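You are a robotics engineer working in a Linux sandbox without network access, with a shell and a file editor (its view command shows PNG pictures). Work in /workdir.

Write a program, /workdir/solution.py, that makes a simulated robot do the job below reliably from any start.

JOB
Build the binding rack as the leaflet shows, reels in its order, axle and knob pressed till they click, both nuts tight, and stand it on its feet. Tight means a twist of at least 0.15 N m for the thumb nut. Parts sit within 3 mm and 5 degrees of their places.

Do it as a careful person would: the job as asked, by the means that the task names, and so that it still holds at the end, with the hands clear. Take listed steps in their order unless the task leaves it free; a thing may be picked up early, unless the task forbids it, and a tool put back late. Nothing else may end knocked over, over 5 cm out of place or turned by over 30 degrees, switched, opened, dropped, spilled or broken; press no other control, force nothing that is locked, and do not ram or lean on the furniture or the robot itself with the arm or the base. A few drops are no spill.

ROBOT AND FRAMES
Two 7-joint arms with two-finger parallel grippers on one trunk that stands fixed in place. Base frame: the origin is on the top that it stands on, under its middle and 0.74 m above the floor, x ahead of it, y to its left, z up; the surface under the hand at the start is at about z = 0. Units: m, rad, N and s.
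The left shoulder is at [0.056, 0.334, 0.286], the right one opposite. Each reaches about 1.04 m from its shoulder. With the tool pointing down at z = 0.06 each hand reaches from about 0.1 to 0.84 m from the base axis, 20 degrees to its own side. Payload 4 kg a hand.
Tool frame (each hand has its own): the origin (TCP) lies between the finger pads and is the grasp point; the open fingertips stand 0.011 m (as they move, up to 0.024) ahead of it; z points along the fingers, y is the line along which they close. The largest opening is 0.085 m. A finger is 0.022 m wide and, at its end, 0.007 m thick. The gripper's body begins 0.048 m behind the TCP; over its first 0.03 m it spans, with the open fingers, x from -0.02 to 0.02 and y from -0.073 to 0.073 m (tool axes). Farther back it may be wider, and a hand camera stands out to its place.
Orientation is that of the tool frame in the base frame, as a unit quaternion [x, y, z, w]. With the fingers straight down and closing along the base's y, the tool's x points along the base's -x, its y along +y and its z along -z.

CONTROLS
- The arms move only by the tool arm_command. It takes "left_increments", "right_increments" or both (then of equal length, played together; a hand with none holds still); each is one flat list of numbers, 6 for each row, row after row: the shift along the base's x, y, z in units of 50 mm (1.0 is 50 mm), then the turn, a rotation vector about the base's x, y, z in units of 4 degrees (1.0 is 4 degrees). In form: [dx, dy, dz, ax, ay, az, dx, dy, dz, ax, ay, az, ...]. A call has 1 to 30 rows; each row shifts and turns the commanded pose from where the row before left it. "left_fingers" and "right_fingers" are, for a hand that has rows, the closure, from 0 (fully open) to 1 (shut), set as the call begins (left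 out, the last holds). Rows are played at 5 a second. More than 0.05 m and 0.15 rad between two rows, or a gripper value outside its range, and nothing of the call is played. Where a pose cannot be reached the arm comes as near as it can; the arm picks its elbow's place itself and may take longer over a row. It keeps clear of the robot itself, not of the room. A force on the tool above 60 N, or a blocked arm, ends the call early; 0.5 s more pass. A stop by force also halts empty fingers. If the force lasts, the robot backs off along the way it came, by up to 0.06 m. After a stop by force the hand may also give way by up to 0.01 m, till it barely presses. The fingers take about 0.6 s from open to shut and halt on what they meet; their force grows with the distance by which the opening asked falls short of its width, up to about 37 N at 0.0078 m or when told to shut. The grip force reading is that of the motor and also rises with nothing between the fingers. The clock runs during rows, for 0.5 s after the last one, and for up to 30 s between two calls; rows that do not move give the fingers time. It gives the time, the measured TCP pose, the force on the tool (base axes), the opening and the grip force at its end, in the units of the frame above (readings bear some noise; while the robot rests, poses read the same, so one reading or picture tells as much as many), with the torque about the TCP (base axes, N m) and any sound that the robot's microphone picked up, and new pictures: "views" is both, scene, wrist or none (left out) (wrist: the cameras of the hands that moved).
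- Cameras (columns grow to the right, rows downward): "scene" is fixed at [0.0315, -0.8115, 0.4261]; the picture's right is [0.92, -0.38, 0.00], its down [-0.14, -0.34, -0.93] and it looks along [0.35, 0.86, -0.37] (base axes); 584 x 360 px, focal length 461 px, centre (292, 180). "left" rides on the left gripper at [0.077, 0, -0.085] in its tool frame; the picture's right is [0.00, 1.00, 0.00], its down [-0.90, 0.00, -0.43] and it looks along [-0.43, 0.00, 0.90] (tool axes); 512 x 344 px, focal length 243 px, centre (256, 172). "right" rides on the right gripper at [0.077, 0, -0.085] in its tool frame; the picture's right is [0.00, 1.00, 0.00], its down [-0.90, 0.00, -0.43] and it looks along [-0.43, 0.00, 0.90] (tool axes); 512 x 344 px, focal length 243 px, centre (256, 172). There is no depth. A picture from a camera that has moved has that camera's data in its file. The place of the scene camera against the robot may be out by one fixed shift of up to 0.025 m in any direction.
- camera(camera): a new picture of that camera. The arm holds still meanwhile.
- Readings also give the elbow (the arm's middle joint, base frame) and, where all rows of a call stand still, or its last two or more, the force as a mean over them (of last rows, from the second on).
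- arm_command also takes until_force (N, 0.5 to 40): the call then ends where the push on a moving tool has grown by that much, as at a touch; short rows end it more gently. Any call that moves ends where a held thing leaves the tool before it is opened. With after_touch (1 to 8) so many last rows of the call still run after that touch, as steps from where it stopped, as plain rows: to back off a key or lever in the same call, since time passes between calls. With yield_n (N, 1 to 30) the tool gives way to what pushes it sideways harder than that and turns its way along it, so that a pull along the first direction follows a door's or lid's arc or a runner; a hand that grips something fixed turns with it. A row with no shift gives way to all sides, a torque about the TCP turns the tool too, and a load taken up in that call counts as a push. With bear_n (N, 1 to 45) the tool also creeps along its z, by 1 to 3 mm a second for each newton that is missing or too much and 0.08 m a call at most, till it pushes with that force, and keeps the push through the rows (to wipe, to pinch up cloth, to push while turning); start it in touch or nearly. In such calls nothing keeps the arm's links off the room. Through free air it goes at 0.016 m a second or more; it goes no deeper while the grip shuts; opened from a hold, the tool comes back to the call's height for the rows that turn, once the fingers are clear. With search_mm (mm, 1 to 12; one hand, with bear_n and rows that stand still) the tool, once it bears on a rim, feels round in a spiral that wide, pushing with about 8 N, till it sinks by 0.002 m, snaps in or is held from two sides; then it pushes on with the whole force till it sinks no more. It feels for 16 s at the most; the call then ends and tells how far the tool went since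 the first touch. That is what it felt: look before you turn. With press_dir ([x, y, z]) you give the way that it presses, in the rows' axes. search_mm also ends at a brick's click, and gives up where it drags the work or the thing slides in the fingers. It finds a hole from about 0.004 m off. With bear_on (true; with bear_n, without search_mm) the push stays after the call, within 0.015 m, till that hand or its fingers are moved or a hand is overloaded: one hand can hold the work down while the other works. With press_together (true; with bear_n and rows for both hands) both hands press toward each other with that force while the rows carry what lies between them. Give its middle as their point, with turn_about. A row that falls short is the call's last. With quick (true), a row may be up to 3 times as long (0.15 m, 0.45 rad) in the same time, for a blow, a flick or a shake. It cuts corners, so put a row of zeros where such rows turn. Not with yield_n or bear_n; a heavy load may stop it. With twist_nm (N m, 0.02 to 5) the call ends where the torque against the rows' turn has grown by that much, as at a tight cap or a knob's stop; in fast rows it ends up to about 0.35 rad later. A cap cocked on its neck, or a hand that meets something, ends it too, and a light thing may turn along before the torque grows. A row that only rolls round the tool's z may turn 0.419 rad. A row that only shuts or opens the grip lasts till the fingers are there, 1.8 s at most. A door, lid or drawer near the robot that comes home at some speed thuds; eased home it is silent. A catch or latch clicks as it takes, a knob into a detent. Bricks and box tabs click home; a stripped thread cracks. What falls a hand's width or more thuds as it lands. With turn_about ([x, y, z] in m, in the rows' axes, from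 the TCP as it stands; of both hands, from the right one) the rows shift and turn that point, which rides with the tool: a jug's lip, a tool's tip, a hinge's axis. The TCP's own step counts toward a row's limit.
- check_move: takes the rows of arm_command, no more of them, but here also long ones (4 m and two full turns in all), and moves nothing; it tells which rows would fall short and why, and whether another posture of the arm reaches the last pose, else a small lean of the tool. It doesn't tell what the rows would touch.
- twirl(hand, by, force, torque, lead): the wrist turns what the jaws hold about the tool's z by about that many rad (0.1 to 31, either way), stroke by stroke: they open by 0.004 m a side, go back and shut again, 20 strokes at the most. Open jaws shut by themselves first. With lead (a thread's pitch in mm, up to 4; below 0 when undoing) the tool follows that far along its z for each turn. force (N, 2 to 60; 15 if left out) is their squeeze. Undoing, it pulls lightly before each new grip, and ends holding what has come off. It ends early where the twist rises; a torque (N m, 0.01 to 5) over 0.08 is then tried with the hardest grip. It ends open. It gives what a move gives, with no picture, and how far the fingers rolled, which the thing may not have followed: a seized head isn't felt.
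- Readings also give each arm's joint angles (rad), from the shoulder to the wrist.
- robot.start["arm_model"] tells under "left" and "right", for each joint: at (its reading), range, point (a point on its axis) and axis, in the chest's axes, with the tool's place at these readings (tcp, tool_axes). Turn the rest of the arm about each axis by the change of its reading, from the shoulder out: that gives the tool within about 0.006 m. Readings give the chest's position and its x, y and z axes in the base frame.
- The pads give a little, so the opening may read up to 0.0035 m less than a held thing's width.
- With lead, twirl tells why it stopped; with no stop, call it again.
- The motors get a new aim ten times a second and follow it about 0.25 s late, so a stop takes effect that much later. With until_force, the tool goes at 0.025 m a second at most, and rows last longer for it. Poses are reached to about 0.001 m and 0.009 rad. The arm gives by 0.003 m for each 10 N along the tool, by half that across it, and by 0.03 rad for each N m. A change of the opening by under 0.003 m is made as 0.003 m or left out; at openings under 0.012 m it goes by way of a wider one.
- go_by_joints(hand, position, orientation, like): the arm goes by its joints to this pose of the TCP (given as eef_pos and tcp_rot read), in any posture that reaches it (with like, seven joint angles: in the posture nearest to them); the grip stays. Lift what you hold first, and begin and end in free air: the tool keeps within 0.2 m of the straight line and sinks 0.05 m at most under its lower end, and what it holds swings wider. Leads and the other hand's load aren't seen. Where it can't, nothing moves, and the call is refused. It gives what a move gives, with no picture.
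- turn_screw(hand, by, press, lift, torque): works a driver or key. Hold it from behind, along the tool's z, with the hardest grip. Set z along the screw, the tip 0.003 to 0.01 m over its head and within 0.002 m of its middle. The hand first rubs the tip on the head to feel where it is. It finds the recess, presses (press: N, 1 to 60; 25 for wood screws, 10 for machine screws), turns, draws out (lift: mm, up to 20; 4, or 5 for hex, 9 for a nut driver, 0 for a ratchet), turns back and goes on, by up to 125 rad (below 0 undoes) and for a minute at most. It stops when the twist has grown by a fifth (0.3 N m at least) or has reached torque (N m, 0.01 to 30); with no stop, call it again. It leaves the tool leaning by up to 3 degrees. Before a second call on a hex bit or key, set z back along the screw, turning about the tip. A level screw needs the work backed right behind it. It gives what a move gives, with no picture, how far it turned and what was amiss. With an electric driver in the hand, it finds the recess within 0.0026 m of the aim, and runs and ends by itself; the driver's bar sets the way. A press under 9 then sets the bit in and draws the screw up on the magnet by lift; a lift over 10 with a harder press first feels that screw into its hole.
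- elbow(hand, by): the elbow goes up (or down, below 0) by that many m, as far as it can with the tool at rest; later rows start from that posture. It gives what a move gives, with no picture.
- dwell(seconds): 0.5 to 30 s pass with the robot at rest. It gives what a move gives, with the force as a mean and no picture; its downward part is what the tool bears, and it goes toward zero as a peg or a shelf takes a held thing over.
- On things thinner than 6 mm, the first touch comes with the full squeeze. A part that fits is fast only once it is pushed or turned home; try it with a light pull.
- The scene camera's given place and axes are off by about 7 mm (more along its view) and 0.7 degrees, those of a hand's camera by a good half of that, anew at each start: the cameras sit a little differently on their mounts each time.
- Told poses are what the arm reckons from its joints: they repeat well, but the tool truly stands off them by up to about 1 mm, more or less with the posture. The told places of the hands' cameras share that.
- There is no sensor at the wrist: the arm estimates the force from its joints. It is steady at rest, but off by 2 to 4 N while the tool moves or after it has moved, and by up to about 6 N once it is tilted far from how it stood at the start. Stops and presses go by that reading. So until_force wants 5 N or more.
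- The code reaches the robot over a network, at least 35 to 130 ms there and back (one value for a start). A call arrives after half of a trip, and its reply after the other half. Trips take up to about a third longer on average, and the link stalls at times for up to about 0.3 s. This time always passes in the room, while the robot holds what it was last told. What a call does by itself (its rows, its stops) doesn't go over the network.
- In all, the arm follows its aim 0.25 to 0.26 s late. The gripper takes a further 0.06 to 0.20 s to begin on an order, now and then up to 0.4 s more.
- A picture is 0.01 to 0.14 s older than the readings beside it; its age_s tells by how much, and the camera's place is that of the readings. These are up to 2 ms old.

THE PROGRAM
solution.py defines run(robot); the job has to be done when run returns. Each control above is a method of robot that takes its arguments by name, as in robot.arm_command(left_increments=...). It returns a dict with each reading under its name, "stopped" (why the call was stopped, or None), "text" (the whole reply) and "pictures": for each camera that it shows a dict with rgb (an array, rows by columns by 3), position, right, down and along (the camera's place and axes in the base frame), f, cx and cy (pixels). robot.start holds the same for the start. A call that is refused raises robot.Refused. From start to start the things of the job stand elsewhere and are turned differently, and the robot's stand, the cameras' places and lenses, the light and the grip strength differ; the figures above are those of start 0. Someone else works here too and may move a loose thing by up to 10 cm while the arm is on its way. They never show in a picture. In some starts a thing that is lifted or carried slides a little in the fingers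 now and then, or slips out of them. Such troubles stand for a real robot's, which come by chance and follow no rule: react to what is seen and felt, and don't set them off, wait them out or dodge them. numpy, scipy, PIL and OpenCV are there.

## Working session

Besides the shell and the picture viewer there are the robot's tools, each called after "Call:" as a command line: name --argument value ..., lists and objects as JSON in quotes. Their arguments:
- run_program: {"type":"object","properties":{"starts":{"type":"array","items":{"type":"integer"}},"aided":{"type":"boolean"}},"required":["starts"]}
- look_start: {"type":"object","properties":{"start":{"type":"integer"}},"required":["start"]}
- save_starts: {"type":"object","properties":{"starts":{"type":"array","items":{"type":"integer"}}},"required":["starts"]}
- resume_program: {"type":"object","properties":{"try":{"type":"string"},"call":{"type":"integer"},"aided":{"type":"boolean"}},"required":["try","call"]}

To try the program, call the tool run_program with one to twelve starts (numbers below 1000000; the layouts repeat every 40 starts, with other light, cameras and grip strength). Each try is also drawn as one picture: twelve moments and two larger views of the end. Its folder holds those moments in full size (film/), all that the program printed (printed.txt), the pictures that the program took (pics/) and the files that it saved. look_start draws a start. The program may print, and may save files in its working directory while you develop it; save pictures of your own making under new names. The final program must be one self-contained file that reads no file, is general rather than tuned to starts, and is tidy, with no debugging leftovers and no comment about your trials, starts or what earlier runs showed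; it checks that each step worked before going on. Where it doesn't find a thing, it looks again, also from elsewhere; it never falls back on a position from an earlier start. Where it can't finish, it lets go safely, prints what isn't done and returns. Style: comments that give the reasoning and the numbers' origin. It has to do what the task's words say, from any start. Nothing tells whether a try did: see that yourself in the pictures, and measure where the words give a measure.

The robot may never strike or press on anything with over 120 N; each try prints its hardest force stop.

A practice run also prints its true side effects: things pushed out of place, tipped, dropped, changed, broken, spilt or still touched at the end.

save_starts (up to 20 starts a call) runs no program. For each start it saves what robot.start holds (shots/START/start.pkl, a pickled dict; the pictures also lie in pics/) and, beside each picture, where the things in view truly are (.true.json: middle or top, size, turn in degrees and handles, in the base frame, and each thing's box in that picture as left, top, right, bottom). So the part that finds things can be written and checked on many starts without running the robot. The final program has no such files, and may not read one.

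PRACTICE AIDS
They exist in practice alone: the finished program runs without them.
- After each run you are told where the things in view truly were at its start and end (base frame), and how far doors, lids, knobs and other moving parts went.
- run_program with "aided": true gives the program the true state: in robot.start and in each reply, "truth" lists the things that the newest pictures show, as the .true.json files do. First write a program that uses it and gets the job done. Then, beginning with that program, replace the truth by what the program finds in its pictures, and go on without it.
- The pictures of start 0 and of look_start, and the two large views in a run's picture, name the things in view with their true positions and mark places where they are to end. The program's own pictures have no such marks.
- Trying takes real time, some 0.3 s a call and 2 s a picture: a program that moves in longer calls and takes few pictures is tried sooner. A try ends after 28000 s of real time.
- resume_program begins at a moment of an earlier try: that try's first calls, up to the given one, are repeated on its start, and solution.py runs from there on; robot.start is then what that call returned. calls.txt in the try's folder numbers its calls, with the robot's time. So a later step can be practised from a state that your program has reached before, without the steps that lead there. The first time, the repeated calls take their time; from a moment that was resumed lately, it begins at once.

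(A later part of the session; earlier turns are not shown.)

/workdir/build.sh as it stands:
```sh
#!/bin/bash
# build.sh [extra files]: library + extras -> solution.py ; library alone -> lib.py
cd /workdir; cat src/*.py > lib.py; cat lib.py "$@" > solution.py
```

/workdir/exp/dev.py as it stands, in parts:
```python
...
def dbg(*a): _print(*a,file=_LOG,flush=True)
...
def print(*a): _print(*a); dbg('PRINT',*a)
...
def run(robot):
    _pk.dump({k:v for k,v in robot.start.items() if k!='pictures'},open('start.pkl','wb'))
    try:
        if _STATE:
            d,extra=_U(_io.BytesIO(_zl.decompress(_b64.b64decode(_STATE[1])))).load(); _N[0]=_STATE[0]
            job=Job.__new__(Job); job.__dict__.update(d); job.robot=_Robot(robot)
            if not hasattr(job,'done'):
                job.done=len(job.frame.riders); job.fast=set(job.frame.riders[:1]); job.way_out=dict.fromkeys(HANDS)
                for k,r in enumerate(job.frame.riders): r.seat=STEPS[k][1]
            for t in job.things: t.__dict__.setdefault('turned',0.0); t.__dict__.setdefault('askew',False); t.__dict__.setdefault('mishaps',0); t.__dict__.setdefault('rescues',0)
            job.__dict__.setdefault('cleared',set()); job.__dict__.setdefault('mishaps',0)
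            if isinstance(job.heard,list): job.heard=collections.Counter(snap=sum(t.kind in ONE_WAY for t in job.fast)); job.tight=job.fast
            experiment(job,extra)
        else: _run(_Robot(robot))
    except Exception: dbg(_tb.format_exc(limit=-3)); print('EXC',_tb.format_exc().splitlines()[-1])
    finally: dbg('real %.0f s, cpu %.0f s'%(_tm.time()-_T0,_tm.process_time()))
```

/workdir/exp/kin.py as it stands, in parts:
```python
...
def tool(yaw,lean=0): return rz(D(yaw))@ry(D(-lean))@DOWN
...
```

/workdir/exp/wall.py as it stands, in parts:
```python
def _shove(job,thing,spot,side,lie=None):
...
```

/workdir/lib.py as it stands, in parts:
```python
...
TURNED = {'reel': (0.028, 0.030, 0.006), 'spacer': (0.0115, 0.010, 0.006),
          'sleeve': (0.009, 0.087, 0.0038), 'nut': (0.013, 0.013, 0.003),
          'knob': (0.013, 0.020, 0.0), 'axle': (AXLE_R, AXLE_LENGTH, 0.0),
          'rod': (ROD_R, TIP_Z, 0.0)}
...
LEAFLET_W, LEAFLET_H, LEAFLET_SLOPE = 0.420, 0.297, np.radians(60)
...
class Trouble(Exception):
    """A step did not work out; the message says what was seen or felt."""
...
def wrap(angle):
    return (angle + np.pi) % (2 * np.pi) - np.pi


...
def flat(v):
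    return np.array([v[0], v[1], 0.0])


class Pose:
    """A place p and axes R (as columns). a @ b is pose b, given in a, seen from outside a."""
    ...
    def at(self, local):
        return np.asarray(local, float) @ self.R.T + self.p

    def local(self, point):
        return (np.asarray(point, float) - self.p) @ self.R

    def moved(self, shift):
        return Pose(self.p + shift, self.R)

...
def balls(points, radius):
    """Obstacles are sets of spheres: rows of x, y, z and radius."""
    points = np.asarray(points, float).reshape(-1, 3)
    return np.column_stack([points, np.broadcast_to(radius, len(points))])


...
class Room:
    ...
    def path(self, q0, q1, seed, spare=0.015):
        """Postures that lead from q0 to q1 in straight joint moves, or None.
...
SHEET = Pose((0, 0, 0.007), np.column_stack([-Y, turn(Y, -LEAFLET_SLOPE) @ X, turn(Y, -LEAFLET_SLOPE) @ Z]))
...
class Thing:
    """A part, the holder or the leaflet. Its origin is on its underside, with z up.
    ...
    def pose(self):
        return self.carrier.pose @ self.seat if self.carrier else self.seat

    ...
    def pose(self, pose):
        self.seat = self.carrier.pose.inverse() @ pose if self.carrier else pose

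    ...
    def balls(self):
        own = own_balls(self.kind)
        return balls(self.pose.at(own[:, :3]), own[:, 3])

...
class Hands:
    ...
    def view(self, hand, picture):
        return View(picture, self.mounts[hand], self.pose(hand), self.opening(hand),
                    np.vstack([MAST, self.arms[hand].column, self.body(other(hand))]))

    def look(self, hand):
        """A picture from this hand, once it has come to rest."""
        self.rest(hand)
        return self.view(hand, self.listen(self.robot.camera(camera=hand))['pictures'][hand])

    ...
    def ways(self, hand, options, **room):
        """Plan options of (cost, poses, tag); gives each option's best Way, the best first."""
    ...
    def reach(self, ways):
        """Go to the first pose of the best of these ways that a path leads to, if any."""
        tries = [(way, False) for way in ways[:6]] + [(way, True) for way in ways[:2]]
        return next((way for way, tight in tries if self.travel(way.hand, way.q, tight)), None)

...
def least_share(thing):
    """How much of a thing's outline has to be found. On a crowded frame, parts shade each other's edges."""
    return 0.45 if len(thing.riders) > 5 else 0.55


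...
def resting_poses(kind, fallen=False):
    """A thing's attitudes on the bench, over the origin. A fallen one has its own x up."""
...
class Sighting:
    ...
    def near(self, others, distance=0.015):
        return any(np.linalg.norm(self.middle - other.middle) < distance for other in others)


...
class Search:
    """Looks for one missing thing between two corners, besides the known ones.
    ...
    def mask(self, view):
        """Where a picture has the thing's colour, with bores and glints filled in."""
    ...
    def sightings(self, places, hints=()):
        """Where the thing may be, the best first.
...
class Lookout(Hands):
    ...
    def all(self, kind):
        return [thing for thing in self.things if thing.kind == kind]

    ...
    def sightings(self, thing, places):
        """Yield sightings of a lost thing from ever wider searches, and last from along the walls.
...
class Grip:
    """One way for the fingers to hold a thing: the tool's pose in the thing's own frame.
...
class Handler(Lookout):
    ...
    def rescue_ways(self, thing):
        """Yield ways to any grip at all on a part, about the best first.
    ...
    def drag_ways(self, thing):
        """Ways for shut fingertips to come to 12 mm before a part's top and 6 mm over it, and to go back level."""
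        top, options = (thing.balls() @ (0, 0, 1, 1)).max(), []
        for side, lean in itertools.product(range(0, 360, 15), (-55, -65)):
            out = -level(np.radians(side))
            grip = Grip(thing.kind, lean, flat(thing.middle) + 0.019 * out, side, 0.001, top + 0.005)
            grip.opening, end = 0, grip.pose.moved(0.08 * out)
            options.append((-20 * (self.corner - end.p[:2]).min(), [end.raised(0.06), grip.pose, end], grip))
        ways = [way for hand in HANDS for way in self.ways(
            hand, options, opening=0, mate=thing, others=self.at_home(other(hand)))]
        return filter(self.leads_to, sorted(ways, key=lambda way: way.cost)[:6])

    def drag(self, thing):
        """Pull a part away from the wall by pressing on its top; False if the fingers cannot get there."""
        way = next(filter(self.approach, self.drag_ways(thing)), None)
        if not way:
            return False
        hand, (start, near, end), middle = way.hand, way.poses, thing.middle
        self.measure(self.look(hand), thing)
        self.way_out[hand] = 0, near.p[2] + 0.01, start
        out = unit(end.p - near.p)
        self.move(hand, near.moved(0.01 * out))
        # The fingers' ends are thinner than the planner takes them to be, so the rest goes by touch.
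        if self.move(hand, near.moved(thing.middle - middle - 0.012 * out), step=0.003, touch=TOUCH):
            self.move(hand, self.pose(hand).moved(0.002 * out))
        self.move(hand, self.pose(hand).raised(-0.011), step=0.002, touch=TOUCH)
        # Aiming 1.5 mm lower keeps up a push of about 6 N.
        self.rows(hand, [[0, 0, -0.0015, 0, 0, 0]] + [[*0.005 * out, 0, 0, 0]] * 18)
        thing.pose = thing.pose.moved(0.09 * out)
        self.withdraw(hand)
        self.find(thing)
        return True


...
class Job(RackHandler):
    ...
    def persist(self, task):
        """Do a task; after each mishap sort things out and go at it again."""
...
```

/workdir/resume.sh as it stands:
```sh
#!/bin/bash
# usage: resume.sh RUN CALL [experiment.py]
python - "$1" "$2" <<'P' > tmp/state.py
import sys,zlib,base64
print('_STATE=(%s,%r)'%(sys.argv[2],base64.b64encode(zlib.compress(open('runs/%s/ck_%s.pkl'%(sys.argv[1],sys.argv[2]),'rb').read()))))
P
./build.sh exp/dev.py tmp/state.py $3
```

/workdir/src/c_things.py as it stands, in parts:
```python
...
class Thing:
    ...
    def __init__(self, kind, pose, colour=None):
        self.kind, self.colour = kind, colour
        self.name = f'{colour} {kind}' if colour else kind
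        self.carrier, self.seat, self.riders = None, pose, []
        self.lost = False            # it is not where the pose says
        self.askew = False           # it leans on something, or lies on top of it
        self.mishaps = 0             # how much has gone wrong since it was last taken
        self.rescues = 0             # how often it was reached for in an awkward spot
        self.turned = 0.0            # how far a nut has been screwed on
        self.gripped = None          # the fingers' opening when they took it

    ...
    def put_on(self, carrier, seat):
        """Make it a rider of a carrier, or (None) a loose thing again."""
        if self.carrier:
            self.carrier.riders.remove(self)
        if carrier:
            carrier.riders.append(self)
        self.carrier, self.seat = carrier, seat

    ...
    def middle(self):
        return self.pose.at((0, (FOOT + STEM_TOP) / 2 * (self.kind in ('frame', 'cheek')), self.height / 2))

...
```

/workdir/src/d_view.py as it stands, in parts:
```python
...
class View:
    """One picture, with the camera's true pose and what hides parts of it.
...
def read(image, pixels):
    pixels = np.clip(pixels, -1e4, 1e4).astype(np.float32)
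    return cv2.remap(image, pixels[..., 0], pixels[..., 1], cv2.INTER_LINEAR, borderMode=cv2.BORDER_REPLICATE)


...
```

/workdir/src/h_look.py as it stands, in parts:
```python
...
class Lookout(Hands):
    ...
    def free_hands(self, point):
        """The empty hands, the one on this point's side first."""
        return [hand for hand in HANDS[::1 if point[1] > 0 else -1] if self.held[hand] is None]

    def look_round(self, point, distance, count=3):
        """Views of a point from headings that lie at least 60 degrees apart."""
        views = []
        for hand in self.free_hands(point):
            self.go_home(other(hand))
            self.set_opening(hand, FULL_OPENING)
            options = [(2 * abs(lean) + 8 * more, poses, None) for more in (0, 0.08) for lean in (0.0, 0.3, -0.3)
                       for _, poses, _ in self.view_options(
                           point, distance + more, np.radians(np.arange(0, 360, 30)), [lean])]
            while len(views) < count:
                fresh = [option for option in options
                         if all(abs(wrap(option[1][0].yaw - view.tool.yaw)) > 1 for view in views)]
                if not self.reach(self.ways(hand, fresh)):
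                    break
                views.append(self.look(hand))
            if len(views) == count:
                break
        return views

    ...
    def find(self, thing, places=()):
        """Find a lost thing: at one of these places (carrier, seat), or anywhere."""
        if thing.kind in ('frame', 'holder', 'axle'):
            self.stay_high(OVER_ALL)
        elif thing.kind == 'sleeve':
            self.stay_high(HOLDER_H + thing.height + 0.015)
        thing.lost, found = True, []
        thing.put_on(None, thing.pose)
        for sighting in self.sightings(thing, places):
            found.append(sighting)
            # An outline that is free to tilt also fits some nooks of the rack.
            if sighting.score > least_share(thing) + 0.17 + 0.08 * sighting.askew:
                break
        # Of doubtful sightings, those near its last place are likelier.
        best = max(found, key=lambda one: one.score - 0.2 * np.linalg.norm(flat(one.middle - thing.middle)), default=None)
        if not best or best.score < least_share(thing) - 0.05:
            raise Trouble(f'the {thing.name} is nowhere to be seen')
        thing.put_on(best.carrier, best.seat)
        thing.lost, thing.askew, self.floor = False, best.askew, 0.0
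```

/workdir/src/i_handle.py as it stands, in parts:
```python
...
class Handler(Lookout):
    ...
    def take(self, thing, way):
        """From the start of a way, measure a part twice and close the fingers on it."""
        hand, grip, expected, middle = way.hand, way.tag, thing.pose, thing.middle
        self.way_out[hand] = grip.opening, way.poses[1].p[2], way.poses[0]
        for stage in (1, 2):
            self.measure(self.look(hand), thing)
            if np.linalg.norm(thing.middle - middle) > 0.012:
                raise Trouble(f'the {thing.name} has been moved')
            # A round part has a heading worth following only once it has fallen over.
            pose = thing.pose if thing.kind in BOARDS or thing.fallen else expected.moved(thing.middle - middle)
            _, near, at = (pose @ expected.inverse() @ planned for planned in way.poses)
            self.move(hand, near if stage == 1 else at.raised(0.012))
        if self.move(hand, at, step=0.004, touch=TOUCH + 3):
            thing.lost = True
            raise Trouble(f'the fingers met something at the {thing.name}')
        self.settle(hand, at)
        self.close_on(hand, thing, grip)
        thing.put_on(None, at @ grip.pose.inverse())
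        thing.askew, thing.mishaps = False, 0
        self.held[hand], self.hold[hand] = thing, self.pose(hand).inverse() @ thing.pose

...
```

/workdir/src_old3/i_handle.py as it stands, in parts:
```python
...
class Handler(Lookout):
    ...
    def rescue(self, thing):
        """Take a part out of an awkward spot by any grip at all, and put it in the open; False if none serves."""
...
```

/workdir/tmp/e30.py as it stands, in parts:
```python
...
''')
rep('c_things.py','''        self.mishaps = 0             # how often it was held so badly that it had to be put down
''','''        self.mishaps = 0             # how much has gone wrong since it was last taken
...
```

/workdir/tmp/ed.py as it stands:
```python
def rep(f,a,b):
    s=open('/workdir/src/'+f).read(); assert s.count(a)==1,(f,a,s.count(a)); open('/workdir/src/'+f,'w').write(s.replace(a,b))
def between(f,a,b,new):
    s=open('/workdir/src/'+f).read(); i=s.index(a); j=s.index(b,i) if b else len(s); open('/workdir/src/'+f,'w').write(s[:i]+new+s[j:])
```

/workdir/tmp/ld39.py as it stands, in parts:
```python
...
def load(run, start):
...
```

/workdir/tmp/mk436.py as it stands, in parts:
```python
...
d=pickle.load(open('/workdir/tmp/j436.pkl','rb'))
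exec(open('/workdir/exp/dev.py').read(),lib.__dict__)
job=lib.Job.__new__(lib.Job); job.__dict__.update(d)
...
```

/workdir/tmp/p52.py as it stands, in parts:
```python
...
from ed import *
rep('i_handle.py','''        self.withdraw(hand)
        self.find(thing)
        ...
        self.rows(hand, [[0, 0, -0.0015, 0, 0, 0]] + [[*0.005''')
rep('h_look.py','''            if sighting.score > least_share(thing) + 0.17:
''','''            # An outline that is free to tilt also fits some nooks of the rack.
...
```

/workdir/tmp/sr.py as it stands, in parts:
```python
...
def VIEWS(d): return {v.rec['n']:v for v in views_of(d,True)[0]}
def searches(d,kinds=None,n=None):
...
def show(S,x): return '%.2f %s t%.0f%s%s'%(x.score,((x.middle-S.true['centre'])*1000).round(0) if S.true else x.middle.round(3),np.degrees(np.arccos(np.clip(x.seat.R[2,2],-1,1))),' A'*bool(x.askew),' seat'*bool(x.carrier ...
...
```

```bash
cd /workdir && nproc; cat > tmp/sr2.py <<'E'
from sr import *
import glob
bp=View.bench_points
n=0
for f in sorted(glob.glob('runs/0*/searches.pkl')):
    d=f.rsplit('/',1)[0]
    try:
        for S in searches(d):
            L=[t for t in S.known if t.kind=='leaflet']
            if not(L and S.true and S.masks): continue
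            c=np.array(S.true['centre']); loc=L[0].pose.local(c)
            if not((c[:2]>S.low).all() and (c[:2]<S.high).all()): continue
            n+=1
            if loc[0]<-0.09 or abs(loc[1])>0.3: continue
            new=S.sightings(S.places)
            View.bench_points=lambda v: bp(v)+9
            S.masks=[S.mask(v) for v in S.views]; old=S.sightings(S.places); View.bench_points=bp
            print(d[5:],'v%d'%S.n,S.thing.name,loc.round(3),'OLD',old and show(S,old[0]),'NEW',new and show(S,new[0]),flush=True)
    except Exception as e: print(d,'skip',repr(e)[:60])
    VIEWS.cache_clear()
print(n)
E
timeout 560 ./py tmp/sr2.py 2>&1 | tail -60
```

```text
2
029_start15 v47 sleeve [-0.064  0.265  0.061] OLD 0.99 [ 0. -0. -0.] t0 seat NEW 0.99 [ 0. -0. -0.] t0 seat
029_start17 v91 axle [-0.054  0.168  0.008] OLD 0.73 [-2.  1.  0.] t91 NEW 0.73 [-2.  1.  0.] t91
029_start17 v100 axle [-0.054  0.168  0.008] OLD 0.76 [-3.  1.  0.] t90 NEW 0.76 [-3.  1.  0.] t90
029_start17 v294 axle [-0.069  0.065  0.015] OLD 0.64 [-2.  2.  4.] t94 A NEW 0.64 [-2.  2.  4.] t94 A
029_start17 v303 axle [-0.069  0.065  0.015] OLD 0.76 [-1.  0.  3.] t96 A NEW 0.76 [-1.  0.  4.] t96 A
029_start17 v333 axle [-0.069  0.065  0.015] OLD 0.68 [-1.  1.  5.] t95 A NEW 0.68 [-1.  1.  5.] t95 A
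029_start17 v342 axle [-0.069  0.065  0.015] OLD 0.68 [-2.  4.  9.] t96 A NEW 0.68 [-2.  4.  9.] t96 A
029_start17 v351 axle [-0.069  0.065  0.015] OLD 0.74 [-1.  0.  4.] t96 A NEW 0.74 [-1.  0.  4.] t96 A
029_start27 v457 axle [-0.054  0.191  0.027] OLD [] NEW []
029_start27 v466 axle [-0.054  0.191  0.027] OLD 0.47 [-2.  0.  3.] t86 A NEW 0.47 [-2.  0.  3.] t86 A
029_start27 v475 axle [-0.054  0.191  0.027] OLD [] NEW []
029_start27 v484 axle [-0.054  0.191  0.027] OLD [] NEW []
029_start27 v494 axle [-0.054  0.191  0.027] OLD [] NEW []
029_start5 v153 red reel [-0.032 -0.001  0.016] OLD 0.96 [ 1. -0.  0.] t0 NEW 0.96 [ 1. -0.  0.] t0
030_start41 v47 axle [-0.045  0.264  0.106] OLD 0.67 [ 0. -0. -1.] t0 NEW 0.67 [ 0. -0. -1.] t0
030_start41 v56 axle [-0.045  0.264  0.106] OLD 0.76 [ 0. -1. -1.] t0 NEW 0.76 [ 0. -1. -1.] t0
030_start54 v46 axle [0.057 0.282 0.009] OLD 0.59 [1. 2. 0.] t91 NEW 0.59 [1. 2. 0.] t91
030_start54 v55 axle [0.057 0.282 0.009] OLD 0.71 [2. 2. 0.] t91 NEW 0.71 [2. 2. 0.] t91
030_start54 v64 axle [0.057 0.282 0.009] OLD 0.80 [-1. -4.  0.] t91 NEW 0.80 [-1. -4.  0.] t91
030_start54 v73 axle [0.057 0.282 0.009] OLD 0.70 [2. 3. 0.] t91 NEW 0.70 [2. 3. 0.] t91
030_start54 v84 axle [0.057 0.282 0.009] OLD 0.77 [-2. -1.  0.] t91 NEW 0.77 [-2. -1.  0.] t91
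030_start65 v49 axle [0.104 0.3   0.01 ] OLD 0.66 [-2. -2.  4.] t90 A NEW 0.66 [-2. -2.  4.] t90 A
030_start65 v58 axle [0.104 0.3   0.01 ] OLD 0.75 [-2. -3.  3.] t90 A NEW 0.75 [-2. -3.  3.] t90 A
030_start65 v90 axle [0.104 0.3   0.01 ] OLD 0.79 [-2. -1.  3.] t90 A NEW 0.79 [-2. -1.  3.] t90 A
030_start65 v99 axle [0.104 0.3   0.01 ] OLD 0.76 [-2. -3.  3.] t90 A NEW 0.76 [-2. -3.  3.] t90 A
031_start102 v220 spacer [-0.074 -0.03   0.006] OLD 0.99 [-0. -0.  0.] t0 NEW 0.99 [-0. -0.  0.] t0
034_start85 v117 red reel [-0.075 -0.169  0.027] OLD 0.97 [ 0. -0.  0.] t90 NEW 0.97 [ 0. -0.  0.] t90
034_start86 v505 spacer [0.066 0.212 0.007] OLD 0.85 [ 1. -1. -3.] t0 NEW 0.64 [-428.  191.  212.] t51 A
034_start86 v515 spacer [0.066 0.212 0.007] OLD 0.81 [-0.  0.  0.] t13 A NEW []
```

```bash
cd /workdir && cp src_old8/d_view.py src_old8/g_find.py src/ && ./build.sh && cp final_v2.py solution.py && cat > tmp/sr3.py <<'E'
from sr import *
import lib
ob=lib.own_balls
sheet=[SHEET.at((x,y,-0.010)) for y in np.linspace(0.008,LEAFLET_H-0.008,14) for x in np.linspace(-1,1,19)*(LEAFLET_W/2-0.01)]
stand=[(x,y,z) for y in (-0.115,0.115) for z in np.arange(0.015,0.24,0.028) for x in np.arange(0.04+z/np.tan(LEAFLET_SLOPE),0.21,0.028)]
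B=balls(sheet+stand,0.018)
lib.own_balls=lambda k: B if k=='leaflet' else ob(k)
for d,ns in (('runs/047_start436',(131,141,153,164)),('runs/034_start86',(505,515)),('runs/030_start65',(49,58))):
    for n in ns:
        for S in searches(d,None,n):
            print(d,n,S.true and S.true['centre'],' | '.join(show(S,x) for x in S.sightings(S.places)[:4]),flush=True)
V=VIEWS('runs/034_start86'); W=VIEWS('runs/047_start436')
ims=[V[515].rgb,W[145].rgb,W[169].rgb]
cv2.imwrite('tmp/a.png',(np.hstack(ims)[...,::-1]*1.4).clip(0,255).astype(np.uint8))
E
./py tmp/sr3.py; sed -n '/sightings v505/,+14p' runs/034_start86/dev.txt | grep -v -E "^ +[0-9]+ t" | cut -c1-150;  grep -v -E "^ +[0-9]+ t" runs/034_start86/dev.txt | grep -A8 "sightings v515" | cut -c1-150
```

```text
runs/047_start436 131 [0.739, 0.639, 0.005] 0.70 [ -26. -517.   -0.] t0 | 0.68 [-110. -500.    3.] t60 A | 0.46 [ -43. -504.    6.] t90
runs/047_start436 141 [0.739, 0.639, 0.005] 0.46 [-189. -501.    3.] t52 A
runs/047_start436 153 [0.739, 0.639, 0.005] 0.55 [-119. -489.    6.] t90
runs/047_start436 164 None 0.66 [0.596 0.14  0.009] t51 A | 0.53 [0.626 0.149 0.012] t90
runs/034_start86 505 [0.549, 0.135, 0.008] 0.90 [ 1. -0. -3.] t0 | 0.47 [-467.  244.   -3.] t0
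runs/034_start86 515 [0.549, 0.135, 0.008] 0.61 [-1.  2.  3.] t90
runs/030_start65 49 [0.609, 0.149, 0.008] 0.66 [-2. -2. -1.] t91 | 0.58 [-23.  33.   5.] t90 A | 0.45 [-12.  14.  -1.] t91
runs/030_start65 58 [0.609, 0.149, 0.008] 0.64 [-22.  30.   3.] t90 A | 0.61 [-1. -3. -1.] t91 | 0.50 [-12.  14.   3.] t90 A
    sightings v505 3 size 0.80 0.85 [0.55  0.134 0.005] t0 | 0.66 [0.118 0.328 0.218] t55 A | 0.61 [-0.027  0.032  0.104] t63 A | 0.54 [-0.015  0.031 
    OFF v515 spacer ring [0.549, 0.135, 0.008] tilt 13 nearest spacer [-238.  148.    5.]  lost
    OFF v518 spacer ring [0.549, 0.135, 0.008] tilt 13 nearest spacer [-238.  148.    5.]  lost
    OFF v522 spacer ring [0.549, 0.135, 0.008] tilt 13 nearest spacer [-238.  148.    5.]  lost
    sightings v515 3 size 0.18 0.81 [0.549 0.135 0.008] t13 A | 0.55 [0.609 0.142 0.036] t61 A cpu 3
    find -> [0.5486 0.1352 0.0084] tilt 13 ASKEW None est-true [-0.4  0.2  0.4] tilt 13 cpu 21
== rescue spacer [0.5486 0.1352 0.0084] 11
    sightings v515 3 size 0.18 0.81 [0.549 0.135 0.008] t13 A | 0.55 [0.609 0.142 0.036] t61 A cpu 3
    find -> [0.5486 0.1352 0.0084] tilt 13 ASKEW None est-true [-0.4  0.2  0.4] tilt 13 cpu 21
== rescue spacer [0.5486 0.1352 0.0084] 11
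== take spacer [0.5487 0.1341 0.0035] left lean -65 side -89 cost 3.69
    measure v529 spacer True 25/0.92 25/0.92 25/0.92 moved [-1.  -0.6  0. ] turn [-0.  -0.   0.5] est-true [-1.3 -0.4  0.4] tilt 13
    measure v532 spacer True 25/0.68 25/0.68 25/0.68 moved [ 0.2 -1.4 -0. ] turn [-0.  -0.   0.9] est-true [-1.1 -1.8  0.4] tilt 13
== put_down left spacer
## ckpt 543 lower 9
== bring left spacer None [0.36  0.1   0.004] [0. 0. 1.]
```

View /workdir/tmp/a.png

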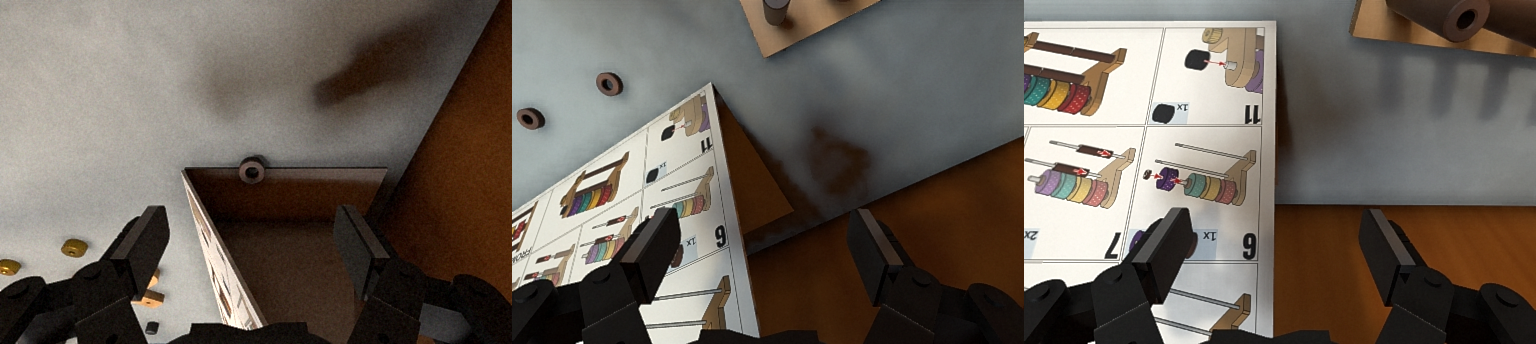

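```bash
cd /workdir && cat > tmp/p54.py <<'E'
import sys; sys.path.insert(0,'/workdir/tmp')
from ed import *
between('h_look.py','''        for sighting in self.sightings(thing, places):
            found.append''',None,'''        for sighting in self.sightings(thing, places):
            # Nooks can pass for a small part, above all for a tilted one. So a place counts
            # for less each time that it has come to nothing.
            trust = sighting.score ** (1 + sum(sighting.near([lead], 0.1) for lead in thing.leads))
            # Of doubtful sightings, those near its last place are likelier.
            found[sighting] = trust - 0.2 * np.linalg.norm(flat(sighting.middle - thing.middle))
            if trust > least_share(thing) + 0.17 + 0.08 * (small and sighting.askew):
                break
        best = max(found, key=found.get, default=None)
        if not best or best.score < least_share(thing) - 0.05:
            raise Trouble(f'the {thing.name} is nowhere to be seen')
        if small and not best.carrier:
            thing.leads.append(best)
        thing.put_on(best.carrier, best.seat)
        thing.lost, thing.askew, self.floor = False, best.askew, 0.0


''')
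rep('h_look.py',"        thing.lost, found = True, []\n","        thing.lost, found, small = True, {}, thing.kind in Search.LOOKS\n")
rep('c_things.py',"        self.turned = 0.0 ","        self.leads = []              # where it has been sighted since it was last taken\n        self.turned = 0.0 ")
rep('i_handle.py',"thing.askew, thing.mishaps = False, 0","thing.askew, thing.mishaps, thing.leads = False, 0, []")
rep('h_look.py','''            while len(views) < count:
                fresh = [option for option in options
                         if all(abs(wrap(option[1][0].yaw - view.tool.yaw)) > 1 for view in views)]
                if not self.reach(self.ways(hand, fresh)):
                    break
                views.append(self.look(hand))
            if len(views) == count:
''','''            while len(views) < count:
                fresh = [option for option in options
                         if all(abs(wrap(option[1][0].yaw - view.tool.yaw)) > apart for view in views)]
                if not self.reach(self.ways(hand, fresh)):
                    break
                views.append(self.look(hand))
            if len(views) == count:
''')
rep('h_look.py','''from headings that lie at least 60 degrees apart."""
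        views = []
        for hand in self.free_hands(point):''','''from headings that lie 60 degrees apart or, where there is no room for that, 30."""
        views = []
        for apart, hand in itertools.product((1.0, 0.5), self.free_hands(point)):''')
s=open('/workdir/exp/dev.py').read()
if 'leads' not in s: open('/workdir/exp/dev.py','w').write(s.replace("t.__dict__.setdefault('rescues',0)","t.__dict__.setdefault('rescues',0); t.__dict__.setdefault('leads',[])"))
E
./py tmp/p54.py; tail -32 src/h_look.py; cat >> exp/wall.py <<'E'
def experiment(job,extra):
    job.persist(job.step)
    t=max(job.all('spacer'),key=lambda t:t.pose.p[0]); dbg('last',t.middle)
    if t.middle[0]>0.5:
        for _ in range(3):
            if job.rescue(t): break
            job.find(t)
    _shove(job,job.all('knob')[0],(0.3,0),60)
E
./resume.sh 047_start436 101 exp/wall.py
```

```text
        self.floor = height
        for hand in sorted(HANDS, key=lambda hand: -self.pose(hand).p[2]):
            lowest = np.append(spheres_of(filter(None, [self.held[hand]]))[:, 2], self.pose(hand).p[2]).min() - 0.06
            if lowest < height:
                self.rows(hand, [[0, 0, (height - lowest) / 15, 0, 0, 0]] * 15)
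                self.check_hold(hand)

    def find(self, thing, places=()):
        """Find a lost thing: at one of these places (carrier, seat), or anywhere."""
        if thing.kind in ('frame', 'holder', 'axle'):
            self.stay_high(OVER_ALL)
        elif thing.kind == 'sleeve':
            self.stay_high(HOLDER_H + thing.height + 0.015)
        thing.lost, found, small = True, {}, thing.kind in Search.LOOKS
        thing.put_on(None, thing.pose)
        for sighting in self.sightings(thing, places):
            # Nooks can pass for a small part, above all for a tilted one. So a place counts
            # for less each time that it has come to nothing.
            trust = sighting.score ** (1 + sum(sighting.near([lead], 0.1) for lead in thing.leads))
            # Of doubtful sightings, those near its last place are likelier.
            found[sighting] = trust - 0.2 * np.linalg.norm(flat(sighting.middle - thing.middle))
            if trust > least_share(thing) + 0.17 + 0.08 * (small and sighting.askew):
                break
        best = max(found, key=found.get, default=None)
        if not best or best.score < least_share(thing) - 0.05:
            raise Trouble(f'the {thing.name} is nowhere to be seen')
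        if small and not best.carrier:
            thing.leads.append(best)
        thing.put_on(best.carrier, best.seat)
        thing.lost, thing.askew, self.floor = False, best.askew, 0.0
```

Call:
resume_program --try "047_start436" --call 101 --aided true

```text
start 436: the program ran to its end; ended at 2127 s after 822 calls; force stops 0; side effects: none; picture: runs/048_start436/film.png
truly, at the start (base frame, m): rack frame middle [0.292, 0.136, 0.107], turned -177.0 degrees; spacer ring middle [0.441, -0.065, 0.005], turned -138.0 degrees; binding reel middle [0.212, -0.162, 0.015], turned -17.0 degrees; spacer ring middle [0.47, -0.204, 0.005], turned 45.0 degrees; binding reel middle [0.415, -0.279, 0.015], turned -12.0 degrees; spacer ring middle [0.408, 0.211, 0.005], turned 88.0 degrees; binding reel middle [0.4, -0.19, 0.015], turned 119.0 degrees; spacer ring middle [0.459, 0.041, 0.005], turned -110.0 degrees; binding reel middle [0.215, -0.259, 0.015], turned 26.0 degrees; rail sleeve middle [0.507, 0.376, 0.06], turned -96.0 degrees; rail sleeve middle [0.502, 0.326, 0.06], turned -96.0 degrees; rail sleeve middle [0.498, 0.276, 0.06], turned -96.0 degrees; rail sleeve middle [0.493, 0.226, 0.06], turned -96.0 degrees; end cheek middle [0.16, 0.524, 0.007], turned -14.0 degrees; reel axle middle [0.513, 0.428, 0.11], turned -96.0 degrees; rail holder middle [0.503, 0.328, 0.02], turned -96.0 degrees
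truly, at the end (base frame, m): rack frame middle [0.291, 0.137, 0.107], turned -177.0 degrees; spacer ring middle [0.441, -0.065, 0.005], turned -138.0 degrees; binding reel middle [0.212, -0.162, 0.015], turned -17.0 degrees; spacer ring middle [0.47, -0.204, 0.005], turned 45.0 degrees; binding reel middle [0.415, -0.279, 0.015], turned -12.0 degrees; binding reel middle [0.4, -0.19, 0.015], turned 119.0 degrees; spacer ring middle [0.292, 0.104, 0.022], turned -107.0 degrees; binding reel middle [0.215, -0.259, 0.015], turned 26.0 degrees; spacer ring middle [0.245, -0.088, 0.005], turned 6.0 degrees; rail sleeve middle [0.507, 0.376, 0.06], turned -96.0 degrees; rail sleeve middle [0.502, 0.326, 0.06], turned -96.0 degrees; rail sleeve middle [0.497, 0.276, 0.06], turned -96.0 degrees; rail sleeve middle [0.493, 0.226, 0.06], turned -96.0 degrees; end cheek middle [0.16, 0.524, 0.007], turned -14.0 degrees; reel axle middle [0.292, 0.104, 0.108], turned -147.0 degrees; axle knob middle [0.38, 0.528, 0.01], turned -123.0 degrees
EXC ValueError: min() iterable argument is empty
```

```bash
cd /workdir && d=$(ls -d runs/04*_start436 | tail -1); echo $d; grep -v -E "^ +[0-9]+ t" $d/dev.txt | grep -v -E "OFF|measure_hold|screw_pl" | cut -c1-150; grep -A16 "== rescue" $d/dev.txt | grep -E "arm_c" | cut -c1-130
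```

```text
runs/048_start436
== find spacer [0.5824 0.4774 0.    ] 1
    sightings v106 3 size 0.33 0.73 [0.739 0.639 0.005] t0 | 0.49 [0.741 0.319 0.012] t48 A cpu 3
    sightings v116 2 size 0.09 0.76 [0.738 0.638 0.005] t0 cpu 2
    find -> [0.7381 0.6383 0.005 ] tilt 0  None est-true [-0.9 -0.7 -0. ] tilt 0 cpu 7
## ckpt 128 step 1
== take spacer [ 0.4584  0.0412 -0.    ] left lean 38 side -150 cost 0.43
    measure v133 spacer True 25/1.00 25/1.00 25/1.00 moved [0.3 0.9 0. ] turn [-0.  0.  0.] est-true [-0.3  1.1 -0. ] tilt 0
    measure v136 spacer True 25/1.00 25/1.00 25/1.00 moved [ 0.3 -0.3  0. ] turn [-0.  0.  0.] est-true [-0.   0.9 -0. ] tilt 0
## ckpt 143 lower 1
== bring left spacer frame [0.2941 0.1029 0.017 ] [-0. -0.  1.]
    measure v146 frame True 136/0.85 136/0.85 136/0.85 moved [-1.8  1.2 -0. ] turn [ 0.   0.  -0.2] est-true [-0.5  0.1  0.5] tilt 0 dyaw -0.1
    lower -> spacer off seat [0.6 0.2 0.1] cpu 0
## ckpt 155 press_home 1
last [0.7381 0.6383 0.005 ]
== rescue spacer [0.7381 0.6383 0.005 ] 0
    rescue -> False cpu 0
== find spacer [ 0.7381  0.6383 -0.    ] 0
    sightings v160 2 size 0.17 0.74 [0.739 0.639 0.005] t0 cpu 2
    sightings v172 2 size 0.09 0.76 [0.738 0.639 0.005] t0 cpu 2
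    sightings v187 2 size 0.40 0.70 [0.734 0.634 0.011] t90 | 0.55 [0.743 0.552 0.011] t58 A | 0.55 [0.744 0.269 0.009] t56 A cpu 3
    sightings v198 2 size 0.17 0.62 [0.738 0.639 0.005] t0 cpu 2
    sightings v213 3 size 0.18  cpu 3
    sightings v231 8 size 1.17  cpu 8
    sightings v256 3 size 0.33 0.80 [0.739 0.639 0.005] t0 | 0.50 [0.507 0.46  0.011] t90 cpu 3
    sightings v265 3 size 0.18 0.57 [0.517 0.382 0.028] t90 A cpu 3
    sightings v275 3 size 0.44 0.66 [0.072 0.38  0.01 ] t25 A | 0.54 [0.122 0.514 0.011] t90 cpu 3
    sightings v284 3 size 0.18 0.58 [0.07  0.383 0.005] t0 cpu 3
    sightings v295 3 size 0.18 0.62 [0.123 0.513 0.012] t90 | 0.60 [0.186 0.497 0.011] t90 cpu 1
    sightings v306 3 size 0.44 0.64 [0.507 0.231 0.077] t56 A | 0.59 [0.512 0.233 0.021] t0 A | 0.58 [0.503 0.265 0.043] t59 A | 0.49 [0.498 0.23  0.1
    sightings v318 3 size 0.18 0.66 [0.517 0.284 0.02 ] t52 A | 0.53 [0.58  0.298 0.011] t90 | 0.45 [0.534 0.282 0.022] t101 A cpu 3
    sightings v327 3 size 0.18  cpu 4
    sightings v336 3 size 0.18 0.46 [0.576 0.35  0.009] t54 A cpu 4
    sightings v346 3 size 0.42 0.60 [ 0.69  -0.279  0.015] t74 A cpu 3
    sightings v357 2 size 0.18 0.61 [ 0.672 -0.275  0.007] t58 A | 0.46 [ 0.689 -0.279  0.013] t65 A cpu 2
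    find -> [0.7385 0.6386 0.005 ] tilt 0  None est-true [297.5 703.6  -0. ] tilt 0 cpu 61
== rescue spacer [0.7385 0.6386 0.005 ] 1
    rescue -> False cpu 0
== find spacer [ 0.7385  0.6386 -0.    ] 0
    sightings v366 2 size 0.17 0.76 [0.739 0.638 0.005] t0 cpu 2
    sightings v378 2 size 0.09 0.68 [0.739 0.638 0.005] t0 cpu 2
    sightings v393 2 size 0.40 0.76 [0.738 0.638 0.005] t0 | 0.65 [0.744 0.459 0.009] t59 A | 0.61 [0.745 0.527 0.007] t58 A cpu 3
    sightings v402 3 size 0.18  cpu 3
    sightings v416 3 size 0.18 0.51 [0.735 0.633 0.011] t90 cpu 2
    sightings v431 8 size 1.17 0.52 [0.499 0.303 0.105] t97 A | 0.48 [0.082 0.018 0.077] t90 A cpu 8
    sightings v456 3 size 0.18 0.63 [0.543 0.377 0.011] t90 | 0.59 [0.522 0.335 0.021] t0 A | 0.47 [0.583 0.352 0.011] t90 cpu 3
    sightings v466 3 size 0.18 0.54 [0.022 0.049 0.011] t90 | 0.47 [0.063 0.008 0.053] t60 A | 0.46 [0.057 0.003 0.037] t104 A cpu 3
    sightings v476 3 size 0.33 0.81 [0.739 0.639 0.005] t0 | 0.66 [0.517 0.384 0.027] t56 A | 0.49 [0.505 0.46  0.011] t90 cpu 3
    sightings v485 3 size 0.18  cpu 3
    sightings v494 3 size 0.18  cpu 3
    sightings v504 3 size 0.44 0.66 [0.072 0.379 0.011] t90 | 0.55 [0.122 0.514 0.011] t90 | 0.49 [0.08  0.379 0.03 ] t65 A cpu 3
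    sightings v513 3 size 0.18 0.51 [0.07  0.383 0.005] t0 | 0.46 [0.018 0.363 0.012] t90 cpu 3
    sightings v526 3 size 0.18 0.63 [0.186 0.497 0.011] t90 | 0.61 [0.124 0.513 0.011] t90 cpu 2
    sightings v536 3 size 0.18 0.55 [0.075 0.384 0.011] t90 cpu 3
    sightings v549 3 size 0.44 0.66 [ 0.444 -0.057  0.014] t0 A | 0.66 [0.504 0.229 0.028] t90 A | 0.61 [0.503 0.264 0.043] t63 A | 0.61 [0.506 0.23  
    sightings v564 3 size 0.18  cpu 1
    sightings v575 3 size 0.18 0.51 [0.507 0.231 0.021] t0 A cpu 3
    sightings v584 3 size 0.18 0.48 [0.573 0.299 0.012] t90 | 0.45 [0.578 0.348 0.012] t90 cpu 3
    sightings v594 3 size 0.42 0.67 [ 0.69  -0.279  0.016] t71 A cpu 3
    sightings v605 2 size 0.18 0.55 [ 0.661 -0.278  0.012] t64 A | 0.49 [ 0.691 -0.276  0.008] t60 A cpu 2
    find -> [0.543  0.3772 0.0115] tilt 90  None est-true [102.  442.2   6.5] tilt 0 cpu 68
== rescue spacer [0.543  0.3772 0.0115] 2
    rescue -> False cpu 0
== find spacer [0.5381 0.3778 0.0115] 0
    sightings v613 3 size 0.34 0.50 [0.498 0.246 0.028] t90 A cpu 3
    sightings v622 3 size 0.18 0.49 [0.538 0.316 0.011] t90 | 0.46 [0.517 0.281 0.023] t53 A cpu 3
    sightings v631 3 size 0.66 0.73 [0.495 0.292 0.051] t71 A | 0.66 [0.562 0.141 0.012] t90 | 0.65 [0.602 0.142 0.008] t51 A cpu 4
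    sightings v640 3 size 0.18 0.57 [0.524 0.329 0.028] t90 A | 0.57 [0.518 0.285 0.021] t0 A | 0.53 [0.578 0.349 0.012] t90 | 0.47 [0.54  0.343 0.012
    sightings v649 3 size 0.18 0.53 [0.558 0.141 0.014] t97 A cpu 3
    sightings v663 3 size 0.18 0.65 [0.685 0.145 0.015] t54 A | 0.64 [0.603 0.138 0.007] t52 A | 0.50 [0.556 0.145 0.01 ] t60 A cpu 1
    sightings v677 8 size 1.17 0.55 [ 0.023 -0.042  0.102] t35 A cpu 8
    sightings v704 3 size 0.18  cpu 3
    sightings v715 3 size 0.33 0.83 [0.738 0.639 0.005] t0 | 0.63 [0.515 0.384 0.025] t46 A | 0.45 [0.506 0.46  0.011] t90 cpu 3
    sightings v725 2 size 0.09 0.72 [0.738 0.638 0.005] t0 cpu 2
    sightings v740 3 size 0.18 0.59 [0.517 0.386 0.021] t0 A | 0.52 [0.55  0.441 0.011] t90 cpu 3
    sightings v749 3 size 0.18 0.52 [0.505 0.459 0.012] t90 | 0.46 [0.523 0.393 0.021] t0 A cpu 3
    sightings v759 3 size 0.44 0.64 [ 0.445 -0.057  0.015] t0 A | 0.64 [0.505 0.23  0.028] t90 A | 0.62 [0.507 0.231 0.078] t58 A | 0.51 [0.5   0.23  
    sightings v774 3 size 0.18  cpu 1
    sightings v785 3 size 0.18 0.68 [0.577 0.136 0.009] t111 A | 0.60 [0.544 0.127 0.005] t0 | 0.50 [0.518 0.286 0.028] t90 A cpu 3
    sightings v794 3 size 0.18 0.58 [0.52  0.283 0.024] t56 A cpu 3
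    sightings v803 3 size 0.44 0.68 [0.122 0.514 0.011] t90 | 0.56 [0.071 0.381 0.009] t69 A | 0.49 [0.081 0.38  0.023] t48 A cpu 3
    sightings v813 3 size 0.18 0.59 [0.124 0.513 0.011] t90 cpu 1
    sightings v823 3 size 0.18 0.52 [0.071 0.38  0.005] t0 cpu 3
    sightings v836 3 size 0.18 0.52 [0.071 0.384 0.005] t0 cpu 4
    sightings v850 3 size 0.42 0.67 [ 0.691 -0.278  0.014] t77 A | 0.46 [ 0.732 -0.284  0.033] t68 A | 0.46 [ 0.746 -0.286  0.012] t90 cpu 3
    sightings v861 2 size 0.18 0.55 [ 0.664 -0.28   0.015] t66 A cpu 2
    sightings v869 3 size 0.18 0.63 [ 0.689 -0.276  0.008] t61 A | 0.50 [ 0.659 -0.277  0.011] t63 A cpu 2
    sightings v884 2 size 0.18  cpu 2
    find -> [0.5774 0.1362 0.009 ] tilt 111 ASKEW None est-true [136.4 201.2   4. ] tilt 0 cpu 83
== take knob [0.1405 0.0617 0.    ] left lean 0 side 165 cost 0.91
    measure v895 knob True 31/1.00 31/1.00 31/1.00 moved [ 1.3 -0.6 -0. ] turn [-0. -0.  0.] est-true [-0.2  0.1  0. ] tilt 0
    measure v898 knob True 31/1.00 31/1.00 31/1.00 moved [ 0.2  0.2 -0. ] turn [-0. -0.  0.] est-true [0.  0.3 0. ] tilt 0
## ckpt 910 lower 2
== bring left knob None [0.38   0.5274 0.    ] [0. 0. 1.]
    lower -> knob off seat [ 0.1  0.8 -0. ] cpu 1
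Traceback (most recent call last):
  File "solution.py", line 3010, in run
    experiment(job,extra)
    ~~~~~~~~~~^^^^^^^^^^^
  File "solution.py", line 3046, in experiment
    _shove(job,job.all('knob')[0],(0.3,0),60)
    ~~~~~~^^^^^^^^^^^^^^^^^^^^^^^^^^^^^^^^^^^
  File "solution.py", line 3024, in _shove
    way=min([w for h in HANDS for w in job.ways(h,[(k,[g.pose.raised(0.05),g.pose],g) for k,g in enumerate(gs)],opening=0,mate=thing)],key=lambda w:w.
ValueError: min() iterable argument is empty

PRINT EXC ValueError: min() iterable argument is empty
real 1520 s, cpu 225 s
  156 t320 r250 arm_c l 1 {'left_fingers': 0.0} [0.2257 0.0586 0.2803] F [ 1.1 -1.4  0. ] w 0.0848  
```

```bash
cd /workdir && cat > tmp/p55.py <<'E'
import sys; sys.path.insert(0,'/workdir/tmp')
from ed import *
rep('i_handle.py',"come to 12 mm before","come to 15 mm before")
rep('i_handle.py',"""            grip = Grip(thing.kind, lean, flat(thing.middle) + 0.019 * out,""","""            # Pads that stay 7 mm short of its middle do not reach past it.
            grip = Grip(thing.kind, lean, flat(thing.middle) + (0.015 + 0.007) * out,""")
rep('i_handle.py',"middle - 0.012 * out","middle - 0.015 * out")
rep('i_handle.py',"        thing.pose = thing.pose.moved(0.09 * out)\n","        thing.pose, thing.leads = thing.pose.moved(0.09 * out), []\n")
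s=open('/workdir/exp/wall.py').read(); s=s[:s.index('def experiment')]+'''def experiment(job,extra):
    job.done=2
    t=max(job.all('spacer'),key=lambda t:t.pose.p[0]); job.rescue(t)
    _shove(job,job.all('knob')[0],(0,0.11),0)
    _shove(job,job.all('sleeve')[0],(0,0.14),0,90)
'''
open('/workdir/exp/wall.py','w').write(s)
E
./py tmp/p55.py; ./build.sh; cat > tmp/c436c.py <<'E'
import sys; sys.path.insert(0,'/workdir')
from lib import *
import time,pickle
job=Job.__new__(Job); job.__dict__.update(pickle.load(open('tmp/j436.pkl','rb')))
for kind in ('spacer','nut','knob','reel','sleeve'):
  t=Thing(kind,Pose()); r,h,_=TURNED[kind]
  for fallen in (0,1):
    if kind=='sleeve' and not fallen: continue
    out=[]
    for dx in (0,0.03,0.2):
        rest=resting_poses(kind,fallen)[0]
        t.pose=rest.moved((0.75-dx-(h/2 if fallen else r),0.65-r,0)); t.rescues=1
        w=next(job.drag_ways(t),None); g=next(job.rescue_ways(t),None)
        out.append((dx,'drag' if w else '-','grip' if g else '-'))
    print(kind,fallen,out)
E
./py tmp/c436c.py; ./resume.sh 048_start436 155 exp/wall.py
```

```text
spacer 0 [(0, 'drag', '-'), (0.03, 'drag', '-'), (0.2, 'drag', '-')]
spacer 1 [(0, '-', '-'), (0.03, 'drag', '-'), (0.2, 'drag', '-')]
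nut 0 [(0, 'drag', '-'), (0.03, 'drag', '-'), (0.2, 'drag', '-')]
nut 1 [(0, '-', '-'), (0.03, 'drag', '-'), (0.2, 'drag', 'grip')]
knob 0 [(0, 'drag', '-'), (0.03, 'drag', '-'), (0.2, 'drag', 'grip')]
knob 1 [(0, 'drag', '-'), (0.03, 'drag', '-'), (0.2, 'drag', 'grip')]
reel 0 [(0, 'drag', '-'), (0.03, 'drag', '-'), (0.2, 'drag', 'grip')]
reel 1 [(0, 'drag', '-'), (0.03, 'drag', '-'), (0.2, 'drag', 'grip')]
sleeve 1 [(0, 'drag', '-'), (0.03, 'drag', '-'), (0.2, 'drag', '-')]
```

Call:
resume_program --try "048_start436" --call 155 --aided true

```text
start 436: the program ran to its end; ended at 537 s after 115 calls; force stops 0; side effects: none; picture: runs/049_start436/film.png
truly, at the start (base frame, m): rack frame middle [0.292, 0.136, 0.107], turned -177.0 degrees; spacer ring middle [0.441, -0.065, 0.005], turned -138.0 degrees; binding reel middle [0.212, -0.162, 0.015], turned -17.0 degrees; spacer ring middle [0.47, -0.204, 0.005], turned 45.0 degrees; binding reel middle [0.415, -0.279, 0.015], turned -12.0 degrees; spacer ring middle [0.408, 0.211, 0.005], turned 88.0 degrees; binding reel middle [0.4, -0.19, 0.015], turned 119.0 degrees; spacer ring middle [0.459, 0.041, 0.005], turned -110.0 degrees; binding reel middle [0.215, -0.259, 0.015], turned 26.0 degrees; rail sleeve middle [0.507, 0.376, 0.06], turned -96.0 degrees; rail sleeve middle [0.502, 0.326, 0.06], turned -96.0 degrees; rail sleeve middle [0.498, 0.276, 0.06], turned -96.0 degrees; rail sleeve middle [0.493, 0.226, 0.06], turned -96.0 degrees; end cheek middle [0.16, 0.524, 0.007], turned -14.0 degrees; reel axle middle [0.513, 0.428, 0.11], turned -96.0 degrees; rail holder middle [0.503, 0.328, 0.02], turned -96.0 degrees
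truly, at the end (base frame, m): rack frame middle [0.291, 0.137, 0.107], turned -177.0 degrees; spacer ring middle [0.441, -0.065, 0.005], turned -138.0 degrees; binding reel middle [0.212, -0.162, 0.015], turned -17.0 degrees; spacer ring middle [0.47, -0.204, 0.005], turned 45.0 degrees; binding reel middle [0.415, -0.279, 0.015], turned -12.0 degrees; binding reel middle [0.4, -0.19, 0.015], turned 119.0 degrees; spacer ring middle [0.292, 0.104, 0.022], turned -107.0 degrees; binding reel middle [0.215, -0.259, 0.015], turned 26.0 degrees; spacer ring middle [0.245, -0.088, 0.005], turned 6.0 degrees; rail sleeve middle [0.507, 0.376, 0.06], turned -96.0 degrees; rail sleeve middle [0.502, 0.326, 0.06], turned -96.0 degrees; rail sleeve middle [0.497, 0.276, 0.06], turned -96.0 degrees; rail sleeve middle [0.493, 0.226, 0.06], turned -96.0 degrees; end cheek middle [0.16, 0.524, 0.007], turned -14.0 degrees; reel axle middle [0.292, 0.104, 0.108], turned -147.0 degrees; thumb nut middle [0.129, 0.26, 0.007], turned -161.0 degrees
EXC KeyError: None
```

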